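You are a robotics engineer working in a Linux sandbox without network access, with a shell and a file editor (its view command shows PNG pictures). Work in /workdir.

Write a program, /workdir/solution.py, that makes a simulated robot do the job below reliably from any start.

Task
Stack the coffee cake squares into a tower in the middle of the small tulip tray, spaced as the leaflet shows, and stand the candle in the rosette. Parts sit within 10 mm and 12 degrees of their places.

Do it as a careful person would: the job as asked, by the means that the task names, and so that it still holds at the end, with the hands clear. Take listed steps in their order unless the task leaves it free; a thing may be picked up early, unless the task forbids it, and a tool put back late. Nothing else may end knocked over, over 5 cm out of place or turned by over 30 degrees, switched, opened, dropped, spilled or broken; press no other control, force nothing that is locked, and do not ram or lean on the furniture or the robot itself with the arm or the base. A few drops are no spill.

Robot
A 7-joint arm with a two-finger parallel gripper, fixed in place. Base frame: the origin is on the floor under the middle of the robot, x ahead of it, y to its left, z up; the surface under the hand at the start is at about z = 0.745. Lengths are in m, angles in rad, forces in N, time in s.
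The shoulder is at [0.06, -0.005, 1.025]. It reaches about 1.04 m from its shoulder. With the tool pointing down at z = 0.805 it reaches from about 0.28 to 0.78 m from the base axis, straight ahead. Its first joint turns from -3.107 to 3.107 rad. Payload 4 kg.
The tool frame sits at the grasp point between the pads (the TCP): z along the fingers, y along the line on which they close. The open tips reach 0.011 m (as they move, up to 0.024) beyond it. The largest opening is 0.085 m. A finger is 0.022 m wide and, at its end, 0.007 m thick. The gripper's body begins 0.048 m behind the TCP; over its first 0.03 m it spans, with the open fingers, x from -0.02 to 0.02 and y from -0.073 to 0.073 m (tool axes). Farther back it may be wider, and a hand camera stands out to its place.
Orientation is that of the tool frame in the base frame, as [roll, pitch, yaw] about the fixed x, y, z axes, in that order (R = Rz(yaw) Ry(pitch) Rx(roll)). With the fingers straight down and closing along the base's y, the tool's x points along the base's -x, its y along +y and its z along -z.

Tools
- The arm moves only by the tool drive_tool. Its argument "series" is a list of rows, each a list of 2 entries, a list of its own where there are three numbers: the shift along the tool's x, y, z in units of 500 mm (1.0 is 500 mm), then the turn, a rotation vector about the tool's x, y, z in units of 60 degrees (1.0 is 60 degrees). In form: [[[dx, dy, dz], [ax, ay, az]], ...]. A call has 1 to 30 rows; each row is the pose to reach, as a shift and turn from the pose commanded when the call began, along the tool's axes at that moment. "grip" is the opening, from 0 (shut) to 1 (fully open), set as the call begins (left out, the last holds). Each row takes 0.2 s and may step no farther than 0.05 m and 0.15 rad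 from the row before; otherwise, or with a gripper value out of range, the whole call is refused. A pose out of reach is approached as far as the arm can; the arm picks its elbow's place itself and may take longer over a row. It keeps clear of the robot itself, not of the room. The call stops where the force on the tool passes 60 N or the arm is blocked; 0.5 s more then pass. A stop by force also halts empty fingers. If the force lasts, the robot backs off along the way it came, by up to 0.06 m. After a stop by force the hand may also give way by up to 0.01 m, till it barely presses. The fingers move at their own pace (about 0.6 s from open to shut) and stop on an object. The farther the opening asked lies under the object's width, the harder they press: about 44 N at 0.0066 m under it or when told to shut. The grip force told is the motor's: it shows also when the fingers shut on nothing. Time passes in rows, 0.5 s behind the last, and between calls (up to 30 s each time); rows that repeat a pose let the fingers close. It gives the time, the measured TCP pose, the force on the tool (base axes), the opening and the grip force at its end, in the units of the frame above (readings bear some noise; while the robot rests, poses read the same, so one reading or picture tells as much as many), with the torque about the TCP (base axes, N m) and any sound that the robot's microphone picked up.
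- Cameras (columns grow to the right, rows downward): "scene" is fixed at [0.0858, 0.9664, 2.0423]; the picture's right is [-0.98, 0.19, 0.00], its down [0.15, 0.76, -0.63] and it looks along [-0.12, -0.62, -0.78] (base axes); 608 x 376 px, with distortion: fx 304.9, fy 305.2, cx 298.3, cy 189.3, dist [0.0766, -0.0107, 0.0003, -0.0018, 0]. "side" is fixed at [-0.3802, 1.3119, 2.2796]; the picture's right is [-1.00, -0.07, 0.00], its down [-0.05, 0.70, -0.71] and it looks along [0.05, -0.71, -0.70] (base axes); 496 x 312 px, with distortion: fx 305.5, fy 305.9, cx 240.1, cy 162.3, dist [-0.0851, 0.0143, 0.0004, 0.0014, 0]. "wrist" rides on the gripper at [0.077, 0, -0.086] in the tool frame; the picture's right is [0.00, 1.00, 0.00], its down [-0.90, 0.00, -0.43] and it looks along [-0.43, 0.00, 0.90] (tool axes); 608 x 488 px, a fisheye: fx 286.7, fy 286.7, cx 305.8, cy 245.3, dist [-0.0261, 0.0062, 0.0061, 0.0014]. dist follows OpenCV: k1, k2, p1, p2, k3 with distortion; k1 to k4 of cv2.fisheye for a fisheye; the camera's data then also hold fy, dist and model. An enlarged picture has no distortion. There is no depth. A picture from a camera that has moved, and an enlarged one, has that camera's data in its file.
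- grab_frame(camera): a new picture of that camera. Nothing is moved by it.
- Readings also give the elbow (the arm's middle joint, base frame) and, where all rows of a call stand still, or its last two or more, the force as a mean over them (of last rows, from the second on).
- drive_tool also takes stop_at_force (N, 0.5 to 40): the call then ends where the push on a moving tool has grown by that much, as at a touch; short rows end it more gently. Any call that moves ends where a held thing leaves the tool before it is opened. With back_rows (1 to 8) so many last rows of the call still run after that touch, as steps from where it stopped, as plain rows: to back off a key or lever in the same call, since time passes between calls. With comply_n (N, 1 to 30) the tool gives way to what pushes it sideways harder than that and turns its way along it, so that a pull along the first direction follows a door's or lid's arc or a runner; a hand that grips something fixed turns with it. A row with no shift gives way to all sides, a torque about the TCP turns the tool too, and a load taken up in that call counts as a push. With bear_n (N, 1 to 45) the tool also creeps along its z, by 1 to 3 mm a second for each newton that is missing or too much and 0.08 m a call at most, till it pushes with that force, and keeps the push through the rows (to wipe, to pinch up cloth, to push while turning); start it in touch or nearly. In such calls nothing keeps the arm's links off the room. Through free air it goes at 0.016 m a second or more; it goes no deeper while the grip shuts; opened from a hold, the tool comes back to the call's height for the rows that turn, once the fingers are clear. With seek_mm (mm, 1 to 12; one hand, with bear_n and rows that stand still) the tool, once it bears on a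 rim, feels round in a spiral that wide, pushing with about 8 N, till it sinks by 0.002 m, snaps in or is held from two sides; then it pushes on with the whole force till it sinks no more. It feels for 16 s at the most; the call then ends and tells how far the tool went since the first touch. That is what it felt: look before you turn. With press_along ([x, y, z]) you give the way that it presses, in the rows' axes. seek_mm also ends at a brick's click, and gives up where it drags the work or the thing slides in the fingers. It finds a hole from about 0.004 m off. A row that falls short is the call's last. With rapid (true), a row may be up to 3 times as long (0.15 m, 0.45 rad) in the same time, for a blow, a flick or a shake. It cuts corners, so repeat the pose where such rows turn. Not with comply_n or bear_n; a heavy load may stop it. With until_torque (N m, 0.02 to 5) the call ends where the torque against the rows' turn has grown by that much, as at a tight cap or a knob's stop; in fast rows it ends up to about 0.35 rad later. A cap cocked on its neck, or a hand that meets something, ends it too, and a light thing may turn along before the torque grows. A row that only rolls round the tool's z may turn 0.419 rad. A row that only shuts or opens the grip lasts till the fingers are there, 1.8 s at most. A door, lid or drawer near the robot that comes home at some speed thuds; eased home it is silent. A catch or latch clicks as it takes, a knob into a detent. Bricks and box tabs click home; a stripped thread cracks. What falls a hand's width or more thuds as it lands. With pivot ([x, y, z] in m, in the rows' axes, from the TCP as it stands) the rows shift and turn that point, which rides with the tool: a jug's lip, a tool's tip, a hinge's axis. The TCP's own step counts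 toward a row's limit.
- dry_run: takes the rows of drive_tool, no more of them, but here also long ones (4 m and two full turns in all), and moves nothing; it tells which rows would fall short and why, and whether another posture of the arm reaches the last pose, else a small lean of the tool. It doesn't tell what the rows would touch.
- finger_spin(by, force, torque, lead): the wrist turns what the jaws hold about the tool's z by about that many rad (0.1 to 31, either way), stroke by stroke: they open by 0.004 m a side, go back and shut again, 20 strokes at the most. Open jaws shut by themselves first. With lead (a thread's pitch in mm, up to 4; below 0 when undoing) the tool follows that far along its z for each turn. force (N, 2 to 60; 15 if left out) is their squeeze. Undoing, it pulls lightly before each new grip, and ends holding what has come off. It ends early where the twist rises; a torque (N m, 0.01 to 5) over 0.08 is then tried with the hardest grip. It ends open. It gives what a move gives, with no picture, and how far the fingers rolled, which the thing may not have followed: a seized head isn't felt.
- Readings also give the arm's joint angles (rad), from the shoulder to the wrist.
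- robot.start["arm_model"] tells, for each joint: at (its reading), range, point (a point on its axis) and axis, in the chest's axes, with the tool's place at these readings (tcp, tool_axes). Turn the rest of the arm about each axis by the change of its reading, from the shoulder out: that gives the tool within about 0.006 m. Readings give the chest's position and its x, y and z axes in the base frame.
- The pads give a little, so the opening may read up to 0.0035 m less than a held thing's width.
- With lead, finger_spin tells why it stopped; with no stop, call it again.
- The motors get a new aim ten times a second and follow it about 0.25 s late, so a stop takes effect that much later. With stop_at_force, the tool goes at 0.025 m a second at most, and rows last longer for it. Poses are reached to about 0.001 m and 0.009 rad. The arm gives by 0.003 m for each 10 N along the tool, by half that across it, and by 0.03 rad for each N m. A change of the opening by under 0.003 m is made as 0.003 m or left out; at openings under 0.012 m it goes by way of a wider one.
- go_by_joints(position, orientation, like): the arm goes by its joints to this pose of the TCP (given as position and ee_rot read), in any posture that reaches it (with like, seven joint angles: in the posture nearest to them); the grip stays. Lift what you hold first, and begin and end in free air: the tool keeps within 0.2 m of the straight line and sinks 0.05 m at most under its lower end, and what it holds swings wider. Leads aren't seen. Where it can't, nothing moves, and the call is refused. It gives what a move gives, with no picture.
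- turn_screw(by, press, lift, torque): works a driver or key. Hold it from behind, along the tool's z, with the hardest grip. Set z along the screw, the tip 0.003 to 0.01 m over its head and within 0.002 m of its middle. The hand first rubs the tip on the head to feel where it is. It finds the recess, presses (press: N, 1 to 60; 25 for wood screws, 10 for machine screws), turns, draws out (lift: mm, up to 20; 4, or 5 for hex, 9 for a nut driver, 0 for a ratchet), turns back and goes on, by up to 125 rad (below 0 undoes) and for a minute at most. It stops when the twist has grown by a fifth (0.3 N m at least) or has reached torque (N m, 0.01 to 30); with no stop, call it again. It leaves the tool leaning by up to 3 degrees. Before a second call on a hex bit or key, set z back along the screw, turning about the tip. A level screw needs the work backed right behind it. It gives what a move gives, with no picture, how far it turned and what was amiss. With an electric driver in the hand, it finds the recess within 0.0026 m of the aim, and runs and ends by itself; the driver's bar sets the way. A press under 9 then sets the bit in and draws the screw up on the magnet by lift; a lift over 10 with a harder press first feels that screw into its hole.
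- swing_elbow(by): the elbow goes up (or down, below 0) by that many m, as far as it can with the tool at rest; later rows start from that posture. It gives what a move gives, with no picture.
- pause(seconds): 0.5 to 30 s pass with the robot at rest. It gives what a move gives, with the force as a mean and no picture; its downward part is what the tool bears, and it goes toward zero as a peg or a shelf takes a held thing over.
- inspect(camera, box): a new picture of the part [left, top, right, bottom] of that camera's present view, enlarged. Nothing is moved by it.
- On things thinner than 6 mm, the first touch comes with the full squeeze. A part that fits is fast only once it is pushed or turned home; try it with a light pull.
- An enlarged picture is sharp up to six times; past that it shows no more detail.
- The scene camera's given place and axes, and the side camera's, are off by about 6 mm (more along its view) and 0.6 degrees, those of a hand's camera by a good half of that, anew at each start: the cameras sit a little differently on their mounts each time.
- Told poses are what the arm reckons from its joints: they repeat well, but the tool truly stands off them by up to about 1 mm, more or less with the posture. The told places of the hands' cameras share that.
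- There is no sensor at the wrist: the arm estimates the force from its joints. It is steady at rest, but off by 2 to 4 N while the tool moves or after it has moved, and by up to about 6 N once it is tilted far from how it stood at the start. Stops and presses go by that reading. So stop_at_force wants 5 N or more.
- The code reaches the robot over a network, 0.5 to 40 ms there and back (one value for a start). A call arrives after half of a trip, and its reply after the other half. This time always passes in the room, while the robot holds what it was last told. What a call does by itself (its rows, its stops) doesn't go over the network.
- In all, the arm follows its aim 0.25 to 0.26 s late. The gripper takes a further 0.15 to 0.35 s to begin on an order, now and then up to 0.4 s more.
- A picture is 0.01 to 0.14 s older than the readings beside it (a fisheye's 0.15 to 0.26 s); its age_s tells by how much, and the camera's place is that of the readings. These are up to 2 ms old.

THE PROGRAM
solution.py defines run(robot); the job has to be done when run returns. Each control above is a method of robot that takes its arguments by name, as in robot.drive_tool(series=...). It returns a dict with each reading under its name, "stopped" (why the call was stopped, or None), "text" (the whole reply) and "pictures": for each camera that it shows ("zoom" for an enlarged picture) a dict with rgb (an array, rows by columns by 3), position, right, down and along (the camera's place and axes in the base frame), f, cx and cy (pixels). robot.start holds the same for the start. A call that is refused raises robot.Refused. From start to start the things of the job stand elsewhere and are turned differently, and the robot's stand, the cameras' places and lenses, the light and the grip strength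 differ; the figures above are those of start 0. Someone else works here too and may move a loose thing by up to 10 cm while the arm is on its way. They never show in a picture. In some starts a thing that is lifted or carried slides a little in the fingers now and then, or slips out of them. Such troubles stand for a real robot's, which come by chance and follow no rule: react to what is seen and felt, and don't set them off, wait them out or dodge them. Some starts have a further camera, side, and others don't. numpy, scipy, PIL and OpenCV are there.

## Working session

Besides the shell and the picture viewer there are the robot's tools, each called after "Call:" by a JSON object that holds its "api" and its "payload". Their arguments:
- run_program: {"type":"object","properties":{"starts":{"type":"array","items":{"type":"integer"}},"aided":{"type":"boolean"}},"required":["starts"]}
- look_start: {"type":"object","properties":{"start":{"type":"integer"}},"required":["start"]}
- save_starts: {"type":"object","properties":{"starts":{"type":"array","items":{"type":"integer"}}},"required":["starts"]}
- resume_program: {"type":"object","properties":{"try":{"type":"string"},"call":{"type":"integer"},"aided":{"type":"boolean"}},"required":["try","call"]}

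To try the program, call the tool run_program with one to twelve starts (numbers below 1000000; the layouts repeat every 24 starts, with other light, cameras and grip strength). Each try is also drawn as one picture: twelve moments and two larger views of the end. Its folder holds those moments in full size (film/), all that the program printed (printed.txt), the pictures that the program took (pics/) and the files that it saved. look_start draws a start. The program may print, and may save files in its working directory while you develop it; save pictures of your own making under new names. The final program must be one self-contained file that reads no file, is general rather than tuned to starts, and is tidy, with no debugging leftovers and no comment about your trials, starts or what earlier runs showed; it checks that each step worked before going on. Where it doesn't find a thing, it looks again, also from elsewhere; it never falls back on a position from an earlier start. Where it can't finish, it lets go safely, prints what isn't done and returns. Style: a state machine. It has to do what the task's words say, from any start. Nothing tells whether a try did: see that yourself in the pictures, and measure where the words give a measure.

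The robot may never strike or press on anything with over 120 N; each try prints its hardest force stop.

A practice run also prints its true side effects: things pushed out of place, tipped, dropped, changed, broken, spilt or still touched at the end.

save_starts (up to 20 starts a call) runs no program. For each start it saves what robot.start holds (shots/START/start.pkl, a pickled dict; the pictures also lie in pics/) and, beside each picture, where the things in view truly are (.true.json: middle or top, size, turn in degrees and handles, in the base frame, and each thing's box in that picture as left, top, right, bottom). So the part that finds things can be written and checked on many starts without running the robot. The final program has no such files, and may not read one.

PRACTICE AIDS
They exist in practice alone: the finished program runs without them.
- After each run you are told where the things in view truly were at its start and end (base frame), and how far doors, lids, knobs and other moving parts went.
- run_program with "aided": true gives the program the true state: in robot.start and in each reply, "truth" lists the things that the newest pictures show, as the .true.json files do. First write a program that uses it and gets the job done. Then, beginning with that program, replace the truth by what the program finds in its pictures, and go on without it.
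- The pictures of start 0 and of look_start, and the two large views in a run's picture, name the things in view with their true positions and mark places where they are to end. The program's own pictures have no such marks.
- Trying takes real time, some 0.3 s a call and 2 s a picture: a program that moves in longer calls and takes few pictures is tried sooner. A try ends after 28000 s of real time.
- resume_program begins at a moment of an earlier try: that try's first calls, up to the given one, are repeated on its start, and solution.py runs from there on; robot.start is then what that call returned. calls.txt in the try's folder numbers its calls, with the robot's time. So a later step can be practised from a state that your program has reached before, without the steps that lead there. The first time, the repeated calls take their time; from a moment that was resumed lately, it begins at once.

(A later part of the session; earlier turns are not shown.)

Call:
{"api": "run_program", "payload": {"starts": [3004,3005,3000,3001,3002,3006,3007,3102], "aided": true}}

```text
start 3004: the program ran to its end; ended at 1336 s after 930 calls; force stops 0; side effects: none; picture: runs/047_start3004/film.png
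truly, at the start (base frame, m): small tulip tray middle [0.578, -0.061, 0.761], turned -88.0 degrees; chocolate-topped cake square middle [0.655, -0.284, 0.773], turned -88.0 degrees; white-iced cake square middle [0.495, -0.366, 0.773], turned -94.0 degrees; white-iced cake square middle [0.655, 0.164, 0.773], turned -91.0 degrees; white-iced cake square middle [0.495, -0.284, 0.773], turned -83.0 degrees; chocolate-topped cake square middle [0.575, -0.366, 0.773], turned -84.0 degrees; chocolate-topped cake square middle [0.735, -0.284, 0.773], turned -85.0 degrees; white-iced cake square middle [0.495, 0.164, 0.773], turned -91.0 degrees; chocolate-topped cake square middle [0.575, 0.246, 0.773], turned -90.0 degrees; chocolate-topped cake square middle [0.655, -0.366, 0.773], turned -88.0 degrees; coffee-iced cake square middle [0.575, 0.164, 0.773], turned -96.0 degrees; coffee-iced cake square middle [0.495, 0.246, 0.773], turned -89.0 degrees; coffee-iced cake square middle [0.735, 0.246, 0.773], turned -93.0 degrees; coffee-iced cake square middle [0.575, -0.284, 0.773], turned -85.0 degrees; rosette cake square middle [0.648, 0.268, 0.78], turned 157.0 degrees; birthday candle middle [0.735, -0.366, 0.798], turned -90.0 degrees
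truly, at the end (base frame, m): small tulip tray middle [0.578, -0.061, 0.761], turned -88.0 degrees; chocolate-topped cake square middle [0.642, -0.122, 0.767], turned -88.0 degrees; white-iced cake square middle [0.643, -0.058, 0.767], turned -179.0 degrees; white-iced cake square middle [0.579, -0.128, 0.767], turned -89.0 degrees; white-iced cake square middle [0.513, -0.064, 0.767], turned -88.0 degrees; chocolate-topped cake square middle [0.515, -0.127, 0.767], turned -89.0 degrees; chocolate-topped cake square middle [0.639, 0.005, 0.767], turned 92.0 degrees; white-iced cake square middle [0.574, 0.005, 0.767], turned 2.0 degrees; chocolate-topped cake square middle [0.578, -0.061, 0.767], turned -89.0 degrees; chocolate-topped cake square middle [0.511, 0.002, 0.767], turned -178.0 degrees; coffee-iced cake square middle [0.543, -0.03, 0.803], turned -179.0 degrees; coffee-iced cake square middle [0.609, -0.092, 0.803], turned -89.0 degrees; coffee-iced cake square middle [0.609, -0.029, 0.803], turned 2.0 degrees; coffee-iced cake square middle [0.546, -0.094, 0.803], turned -88.0 degrees; rosette cake square middle [0.577, -0.057, 0.846], turned 2.0 degrees; birthday candle middle [0.58, -0.054, 0.896], turned 179.0 degrees
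carry: the chocolate square slipped out of the fingers
carry: the coffee square slipped out of the fingers
carry: the coffee square slipped out of the fingers
carry: the coffee square slipped out of the fingers
carry: the rosette square slipped out of the fingers
Done: the tower stands and the candle is in the rosette.

start 3005: the program ran to its end; ended at 1342 s after 883 calls; force stops 0; side effects: none; picture: runs/047_start3005/film.png
truly, at the start (base frame, m): small tulip tray middle [0.581, -0.06, 0.761], turned -93.0 degrees; chocolate-topped cake square middle [0.653, -0.296, 0.773], turned -92.0 degrees; white-iced cake square middle [0.488, -0.367, 0.773], turned -97.0 degrees; white-iced cake square middle [0.655, 0.164, 0.773], turned -91.0 degrees; white-iced cake square middle [0.493, -0.285, 0.773], turned -87.0 degrees; chocolate-topped cake square middle [0.568, -0.372, 0.773], turned -88.0 degrees; chocolate-topped cake square middle [0.733, -0.301, 0.773], turned -89.0 degrees; white-iced cake square middle [0.495, 0.164, 0.773], turned -92.0 degrees; chocolate-topped cake square middle [0.579, 0.23, 0.773], turned 88.0 degrees; chocolate-topped cake square middle [0.648, -0.378, 0.773], turned -91.0 degrees; coffee-iced cake square middle [0.575, 0.164, 0.773], turned -96.0 degrees; coffee-iced cake square middle [0.495, 0.246, 0.773], turned -89.0 degrees; coffee-iced cake square middle [0.735, 0.246, 0.773], turned -93.0 degrees; coffee-iced cake square middle [0.573, -0.291, 0.773], turned -88.0 degrees; rosette cake square middle [0.655, 0.246, 0.78], turned -96.0 degrees; birthday candle middle [0.727, -0.383, 0.798], turned -94.0 degrees
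truly, at the end (base frame, m): small tulip tray middle [0.581, -0.06, 0.761], turned -93.0 degrees; chocolate-topped cake square middle [0.581, -0.06, 0.767], turned -3.0 degrees; white-iced cake square middle [0.577, -0.127, 0.767], turned -93.0 degrees; white-iced cake square middle [0.644, -0.063, 0.767], turned -3.0 degrees; white-iced cake square middle [0.515, -0.056, 0.767], turned 177.0 degrees; chocolate-topped cake square middle [0.521, 0.007, 0.767], turned 177.0 degrees; chocolate-topped cake square middle [0.642, -0.127, 0.767], turned -93.0 degrees; white-iced cake square middle [0.584, 0.005, 0.767], turned -93.0 degrees; chocolate-topped cake square middle [0.513, -0.121, 0.767], turned -3.0 degrees; chocolate-topped cake square middle [0.65, 0.0, 0.767], turned -94.0 degrees; coffee-iced cake square middle [0.55, -0.026, 0.803], turned -93.0 degrees; coffee-iced cake square middle [0.617, -0.03, 0.803], turned 88.0 degrees; coffee-iced cake square middle [0.609, -0.096, 0.803], turned -3.0 degrees; coffee-iced cake square middle [0.547, -0.089, 0.803], turned 177.0 degrees; rosette cake square middle [0.58, -0.06, 0.846], turned -93.0 degrees; birthday candle middle [0.577, -0.062, 0.896], turned 112.0 degrees
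carry: the chocolate square slipped out of the fingers
carry: the chocolate square slipped out of the fingers
carry: the white square slipped out of the fingers
lower: the arm was stopped (stopped in row 3: the force on the tool changed by as much as 
carry: the coffee square slipped out of the fingers
carry: the coffee square slipped out of the fingers
Done: the tower stands and the candle is in the rosette.

start 3000: the program ran to its end; ended at 1013 s after 727 calls; force stops 0; side effects: none; picture: runs/047_start3000/film.png
truly, at the start (base frame, m): small tulip tray middle [0.587, -0.058, 0.761], turned -89.0 degrees; chocolate-topped cake square middle [0.655, -0.284, 0.773], turned -88.0 degrees; white-iced cake square middle [0.495, -0.366, 0.773], turned -94.0 degrees; white-iced cake square middle [0.655, 0.164, 0.773], turned -91.0 degrees; white-iced cake square middle [0.495, -0.284, 0.773], turned -83.0 degrees; chocolate-topped cake square middle [0.575, -0.366, 0.773], turned -84.0 degrees; chocolate-topped cake square middle [0.735, -0.284, 0.773], turned -85.0 degrees; white-iced cake square middle [0.495, 0.164, 0.773], turned -91.0 degrees; chocolate-topped cake square middle [0.575, 0.246, 0.773], turned -90.0 degrees; chocolate-topped cake square middle [0.655, -0.366, 0.773], turned -88.0 degrees; coffee-iced cake square middle [0.575, 0.164, 0.773], turned -96.0 degrees; coffee-iced cake square middle [0.495, 0.246, 0.773], turned -89.0 degrees; coffee-iced cake square middle [0.735, 0.246, 0.773], turned -93.0 degrees; coffee-iced cake square middle [0.575, -0.284, 0.773], turned -85.0 degrees; rosette cake square middle [0.655, 0.246, 0.78], turned -96.0 degrees; birthday candle middle [0.735, -0.366, 0.798], turned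 -90.0 degrees
truly, at the end (base frame, m): small tulip tray middle [0.587, -0.058, 0.761], turned -89.0 degrees; chocolate-topped cake square middle [0.651, -0.122, 0.767], turned -89.0 degrees; white-iced cake square middle [0.65, -0.057, 0.767], turned -89.0 degrees; white-iced cake square middle [0.587, -0.124, 0.767], turned -89.0 degrees; white-iced cake square middle [0.522, -0.059, 0.767], turned -89.0 degrees; chocolate-topped cake square middle [0.522, -0.123, 0.767], turned -89.0 degrees; chocolate-topped cake square middle [0.521, 0.006, 0.767], turned -89.0 degrees; white-iced cake square middle [0.586, 0.008, 0.767], turned -89.0 degrees; chocolate-topped cake square middle [0.586, -0.057, 0.767], turned -89.0 degrees; chocolate-topped cake square middle [0.653, 0.001, 0.767], turned 171.0 degrees; coffee-iced cake square middle [0.618, -0.089, 0.803], turned -89.0 degrees; coffee-iced cake square middle [0.554, -0.091, 0.803], turned -90.0 degrees; coffee-iced cake square middle [0.553, -0.024, 0.803], turned -180.0 degrees; coffee-iced cake square middle [0.618, -0.025, 0.803], turned 180.0 degrees; rosette cake square middle [0.586, -0.059, 0.846], turned -89.0 degrees; birthday candle middle [0.586, -0.059, 0.897], turned 41.0 degrees
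carry: the chocolate square slipped out of the fingers
carry: the chocolate square slipped out of the fingers
carry: the chocolate square slipped out of the fingers
carry: the white square slipped out of the fingers
approach: the white square is not where it was expected
carry: the coffee square slipped out of the fingers
Done: the tower stands and the candle is in the rosette.

start 3001: the program ran to its end; ended at 1672 s after 1147 calls; force stops 0; side effects: none; picture: runs/047_start3001/film.png
truly, at the start (base frame, m): small tulip tray middle [0.59, -0.061, 0.761], turned -94.0 degrees; chocolate-topped cake square middle [0.65, -0.288, 0.773], turned -86.0 degrees; white-iced cake square middle [0.493, -0.374, 0.773], turned -92.0 degrees; white-iced cake square middle [0.655, 0.164, 0.773], turned -91.0 degrees; white-iced cake square middle [0.49, -0.292, 0.773], turned -82.0 degrees; chocolate-topped cake square middle [0.573, -0.372, 0.773], turned -83.0 degrees; chocolate-topped cake square middle [0.73, -0.286, 0.773], turned -84.0 degrees; white-iced cake square middle [0.495, 0.164, 0.773], turned -91.0 degrees; chocolate-topped cake square middle [0.575, 0.246, 0.773], turned -90.0 degrees; chocolate-topped cake square middle [0.653, -0.37, 0.773], turned -86.0 degrees; coffee-iced cake square middle [0.575, 0.164, 0.773], turned -96.0 degrees; coffee-iced cake square middle [0.495, 0.246, 0.773], turned -89.0 degrees; coffee-iced cake square middle [0.735, 0.246, 0.773], turned -93.0 degrees; coffee-iced cake square middle [0.57, -0.29, 0.773], turned -83.0 degrees; rosette cake square middle [0.655, 0.246, 0.78], turned -96.0 degrees; birthday candle middle [0.733, -0.368, 0.798], turned -88.0 degrees
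truly, at the end (base frame, m): small tulip tray middle [0.59, -0.06, 0.761], turned -94.0 degrees; chocolate-topped cake square middle [0.527, 0.01, 0.767], turned -95.0 degrees; white-iced cake square middle [0.583, -0.126, 0.767], turned -94.0 degrees; white-iced cake square middle [0.593, 0.006, 0.767], turned 175.0 degrees; white-iced cake square middle [0.524, -0.053, 0.767], turned 176.0 degrees; chocolate-topped cake square middle [0.66, -0.003, 0.767], turned -94.0 degrees; chocolate-topped cake square middle [0.648, -0.128, 0.767], turned -95.0 degrees; white-iced cake square middle [0.655, -0.063, 0.767], turned 86.0 degrees; chocolate-topped cake square middle [0.589, -0.06, 0.767], turned -94.0 degrees; chocolate-topped cake square middle [0.52, -0.118, 0.767], turned -4.0 degrees; coffee-iced cake square middle [0.558, -0.026, 0.803], turned -94.0 degrees; coffee-iced cake square middle [0.557, -0.088, 0.803], turned 176.0 degrees; coffee-iced cake square middle [0.617, -0.095, 0.803], turned 175.0 degrees; coffee-iced cake square middle [0.624, -0.028, 0.803], turned -94.0 degrees; rosette cake square middle [0.59, -0.059, 0.846], turned 176.0 degrees; birthday candle middle [0.589, -0.059, 0.897], turned 29.0 degrees
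carry: the chocolate square slipped out of the fingers
carry: the chocolate square slipped out of the fingers
carry: the coffee square slipped out of the fingers
approach: the coffee square is not where it was expected
carry: the coffee square slipped out of the fingers
carry: the rosette square slipped out of the fingers
approach: the arm was stopped (stopped in row 1: the force on the tool changed by as much 
Done: the tower stands and the candle is in the rosette.

start 3002: the program ran to its end; ended at 1046 s after 713 calls; force stops 0; side effects: none; picture: runs/047_start3002/film.png
truly, at the start (base frame, m): small tulip tray middle [0.594, -0.061, 0.761], turned -94.0 degrees; chocolate-topped cake square middle [0.652, -0.29, 0.773], turned -89.0 degrees; white-iced cake square middle [0.491, -0.369, 0.773], turned -95.0 degrees; white-iced cake square middle [0.655, 0.164, 0.773], turned -91.0 degrees; white-iced cake square middle [0.492, -0.287, 0.773], turned -84.0 degrees; chocolate-topped cake square middle [0.571, -0.371, 0.773], turned -85.0 degrees; chocolate-topped cake square middle [0.732, -0.291, 0.773], turned -86.0 degrees; white-iced cake square middle [0.495, 0.164, 0.773], turned -91.0 degrees; chocolate-topped cake square middle [0.575, 0.246, 0.773], turned -90.0 degrees; chocolate-topped cake square middle [0.651, -0.372, 0.773], turned -88.0 degrees; coffee-iced cake square middle [0.575, 0.164, 0.773], turned -96.0 degrees; coffee-iced cake square middle [0.495, 0.246, 0.773], turned -89.0 degrees; coffee-iced cake square middle [0.735, 0.246, 0.773], turned -93.0 degrees; coffee-iced cake square middle [0.572, -0.289, 0.773], turned -86.0 degrees; rosette cake square middle [0.655, 0.246, 0.78], turned -96.0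 degrees; birthday candle middle [0.731, -0.373, 0.798], turned -91.0 degrees
truly, at the end (base frame, m): small tulip tray middle [0.594, -0.061, 0.761], turned -94.0 degrees; chocolate-topped cake square middle [0.533, 0.008, 0.767], turned 176.0 degrees; white-iced cake square middle [0.588, -0.125, 0.767], turned 176.0 degrees; white-iced cake square middle [0.596, 0.006, 0.767], turned -94.0 degrees; white-iced cake square middle [0.528, -0.055, 0.767], turned 176.0 degrees; chocolate-topped cake square middle [0.66, 0.002, 0.767], turned -92.0 degrees; chocolate-topped cake square middle [0.652, -0.129, 0.767], turned -94.0 degrees; white-iced cake square middle [0.66, -0.063, 0.767], turned 86.0 degrees; chocolate-topped cake square middle [0.592, -0.06, 0.767], turned -94.0 degrees; chocolate-topped cake square middle [0.526, -0.119, 0.767], turned -94.0 degrees; coffee-iced cake square middle [0.563, -0.026, 0.803], turned -94.0 degrees; coffee-iced cake square middle [0.626, -0.03, 0.803], turned -94.0 degrees; coffee-iced cake square middle [0.625, -0.092, 0.803], turned -94.0 degrees; coffee-iced cake square middle [0.559, -0.088, 0.803], turned 176.0 degrees; rosette cake square middle [0.592, -0.059, 0.846], turned -94.0 degrees; birthday candle middle [0.589, -0.056, 0.896], turned 22.0 degrees
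carry: the chocolate square slipped out of the fingers
carry: the chocolate square slipped out of the fingers
carry: the chocolate square slipped out of the fingers
carry: the white square slipped out of the fingers
carry: the coffee square slipped out of the fingers
Done: the tower stands and the candle is in the rosette.

start 3006: the program ran to its end; ended at 1081 s after 741 calls; force stops 0; side effects: none; picture: runs/047_start3006/film.png
truly, at the start (base frame, m): small tulip tray middle [0.586, -0.061, 0.761], turned -90.0 degrees; chocolate-topped cake square middle [0.655, -0.284, 0.773], turned -88.0 degrees; white-iced cake square middle [0.495, -0.366, 0.773], turned -94.0 degrees; white-iced cake square middle [0.655, 0.164, 0.773], turned -91.0 degrees; white-iced cake square middle [0.495, -0.284, 0.773], turned -83.0 degrees; chocolate-topped cake square middle [0.575, -0.366, 0.773], turned -84.0 degrees; chocolate-topped cake square middle [0.735, -0.284, 0.773], turned -85.0 degrees; white-iced cake square middle [0.495, 0.164, 0.773], turned -91.0 degrees; chocolate-topped cake square middle [0.575, 0.246, 0.773], turned -90.0 degrees; chocolate-topped cake square middle [0.655, -0.366, 0.773], turned -88.0 degrees; coffee-iced cake square middle [0.575, 0.164, 0.773], turned -96.0 degrees; coffee-iced cake square middle [0.495, 0.246, 0.773], turned -89.0 degrees; coffee-iced cake square middle [0.735, 0.246, 0.773], turned -93.0 degrees; coffee-iced cake square middle [0.575, -0.284, 0.773], turned -85.0 degrees; rosette cake square middle [0.655, 0.246, 0.78], turned -96.0 degrees; candle board middle [0.615, -0.325, 0.759], turned -90.0 degrees
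truly, at the end (base frame, m): small tulip tray middle [0.586, -0.061, 0.761], turned -90.0 degrees; chocolate-topped cake square middle [0.648, -0.124, 0.767], turned -91.0 degrees; white-iced cake square middle [0.652, -0.06, 0.767], turned 179.0 degrees; white-iced cake square middle [0.583, -0.127, 0.767], turned -90.0 degrees; white-iced cake square middle [0.52, -0.06, 0.767], turned -90.0 degrees; chocolate-topped cake square middle [0.52, 0.004, 0.767], turned -1.0 degrees; chocolate-topped cake square middle [0.648, 0.004, 0.767], turned -91.0 degrees; white-iced cake square middle [0.584, 0.006, 0.767], turned 179.0 degrees; chocolate-topped cake square middle [0.585, -0.061, 0.767], turned -91.0 degrees; chocolate-topped cake square middle [0.521, -0.124, 0.767], turned -90.0 degrees; coffee-iced cake square middle [0.616, -0.093, 0.803], turned -91.0 degrees; coffee-iced cake square middle [0.552, -0.092, 0.803], turned -90.0 degrees; coffee-iced cake square middle [0.553, -0.026, 0.803], turned -90.0 degrees; coffee-iced cake square middle [0.617, -0.028, 0.803], turned 179.0 degrees; rosette cake square middle [0.585, -0.061, 0.846], turned -90.0 degrees; birthday candle middle [0.586, -0.059, 0.897], turned 25.0 degrees
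carry: the chocolate square slipped out of the fingers
carry: the chocolate square slipped out of the fingers
carry: the chocolate square slipped out of the fingers
carry: the chocolate square slipped out of the fingers
carry: the white square slipped out of the fingers
Done: the tower stands and the candle is in the rosette.

start 3007: the program ran to its end; ended at 1068 s after 780 calls; force stops 0; side effects: none; picture: runs/047_start3007/film.png
truly, at the start (base frame, m): small tulip tray middle [0.58, 0.04, 0.761], turned -90.0 degrees; chocolate-topped cake square middle [0.655, -0.184, 0.773], turned -88.0 degrees; white-iced cake square middle [0.532, -0.355, 0.763], turned 63.0 degrees; white-iced cake square middle [0.648, 0.267, 0.773], turned -93.0 degrees; white-iced cake square middle [0.495, -0.184, 0.773], turned -83.0 degrees; chocolate-topped cake square middle [0.575, -0.266, 0.773], turned -84.0 degrees; chocolate-topped cake square middle [0.735, -0.184, 0.773], turned -85.0 degrees; white-iced cake square middle [0.502, 0.268, 0.773], turned 88.0 degrees; chocolate-topped cake square middle [0.578, 0.357, 0.773], turned -86.0 degrees; chocolate-topped cake square middle [0.655, -0.266, 0.773], turned -88.0 degrees; coffee-iced cake square middle [0.568, 0.27, 0.773], turned -98.0 degrees; coffee-iced cake square middle [0.491, 0.355, 0.773], turned -91.0 degrees; coffee-iced cake square middle [0.731, 0.346, 0.773], turned -95.0 degrees; coffee-iced cake square middle [0.575, -0.184, 0.773], turned -85.0 degrees; rosette cake square middle [0.651, 0.349, 0.78], turned -98.0 degrees; birthday candle middle [0.735, -0.266, 0.798], turned -90.0 degrees
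truly, at the end (base frame, m): small tulip tray middle [0.58, 0.04, 0.761], turned -90.0 degrees; chocolate-topped cake square middle [0.58, 0.038, 0.767], turned 1.0 degrees; white-iced cake square middle [0.578, -0.025, 0.767], turned 91.0 degrees; white-iced cake square middle [0.578, 0.106, 0.767], turned -90.0 degrees; white-iced cake square middle [0.646, 0.038, 0.767], turned 0.0 degrees; chocolate-topped cake square middle [0.643, 0.104, 0.767], turned -91.0 degrees; chocolate-topped cake square middle [0.514, 0.104, 0.767], turned 0.0 degrees; white-iced cake square middle [0.514, 0.039, 0.767], turned 179.0 degrees; chocolate-topped cake square middle [0.515, -0.025, 0.767], turned -90.0 degrees; chocolate-topped cake square middle [0.644, -0.022, 0.767], turned -89.0 degrees; coffee-iced cake square middle [0.547, 0.008, 0.803], turned -90.0 degrees; coffee-iced cake square middle [0.612, 0.07, 0.803], turned 0.0 degrees; coffee-iced cake square middle [0.546, 0.07, 0.803], turned -90.0 degrees; coffee-iced cake square middle [0.61, 0.008, 0.803], turned -90.0 degrees; rosette cake square middle [0.579, 0.04, 0.846], turned -89.0 degrees; birthday candle middle [0.576, 0.04, 0.896], turned 144.0 degrees
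carry: the chocolate square slipped out of the fingers
carry: the chocolate square slipped out of the fingers
carry: the white square slipped out of the fingers
carry: the coffee square slipped out of the fingers
carry: the coffee square slipped out of the fingers
Done: the tower stands and the candle is in the rosette.

start 3102: the program ran to its end; ended at 1420 s after 1022 calls; force stops 0; side effects: none; picture: runs/047_start3102/film.png
truly, at the start (base frame, m): small tulip tray middle [0.586, -0.061, 0.761], turned -90.0 degrees; chocolate-topped cake square middle [0.655, -0.284, 0.773], turned -88.0 degrees; white-iced cake square middle [0.495, -0.366, 0.773], turned -94.0 degrees; white-iced cake square middle [0.655, 0.164, 0.773], turned -91.0 degrees; white-iced cake square middle [0.495, -0.284, 0.773], turned -83.0 degrees; chocolate-topped cake square middle [0.575, -0.366, 0.773], turned -84.0 degrees; chocolate-topped cake square middle [0.735, -0.284, 0.773], turned -85.0 degrees; white-iced cake square middle [0.495, 0.164, 0.773], turned -91.0 degrees; chocolate-topped cake square middle [0.575, 0.246, 0.773], turned -90.0 degrees; chocolate-topped cake square middle [0.655, -0.366, 0.773], turned -88.0 degrees; coffee-iced cake square middle [0.575, 0.164, 0.773], turned -96.0 degrees; coffee-iced cake square middle [0.495, 0.246, 0.773], turned -89.0 degrees; coffee-iced cake square middle [0.735, 0.246, 0.773], turned -93.0 degrees; coffee-iced cake square middle [0.575, -0.284, 0.773], turned -85.0 degrees; rosette cake square middle [0.655, 0.246, 0.78], turned -96.0 degrees; birthday candle middle [0.735, -0.366, 0.798], turned -90.0 degrees
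truly, at the end (base frame, m): small tulip tray middle [0.586, -0.061, 0.761], turned -90.0 degrees; chocolate-topped cake square middle [0.649, -0.123, 0.767], turned -180.0 degrees; white-iced cake square middle [0.652, -0.06, 0.767], turned -180.0 degrees; white-iced cake square middle [0.585, -0.127, 0.767], turned -90.0 degrees; white-iced cake square middle [0.519, -0.058, 0.767], turned 180.0 degrees; chocolate-topped cake square middle [0.521, -0.121, 0.767], turned 178.0 degrees; chocolate-topped cake square middle [0.52, 0.005, 0.767], turned -180.0 degrees; white-iced cake square middle [0.584, 0.006, 0.767], turned -91.0 degrees; chocolate-topped cake square middle [0.584, -0.06, 0.767], turned -91.0 degrees; chocolate-topped cake square middle [0.649, 0.003, 0.767], turned -90.0 degrees; coffee-iced cake square middle [0.617, -0.091, 0.803], turned 179.0 degrees; coffee-iced cake square middle [0.552, -0.093, 0.803], turned 0.0 degrees; coffee-iced cake square middle [0.551, -0.027, 0.803], turned -180.0 degrees; coffee-iced cake square middle [0.618, -0.027, 0.803], turned -1.0 degrees; rosette cake square middle [0.583, -0.06, 0.846], turned -90.0 degrees; birthday candle middle [0.582, -0.063, 0.897], turned 43.0 degrees
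carry: the coffee square slipped out of the fingers
carry: the rosette square slipped out of the fingers
carry: the candle slipped out of the fingers
approach: the arm was stopped (stopped in row 2: the force on the tool changed by as much 
grip: the white square slipped out of the fingers
Done: the tower stands and the candle is in the rosette.
```

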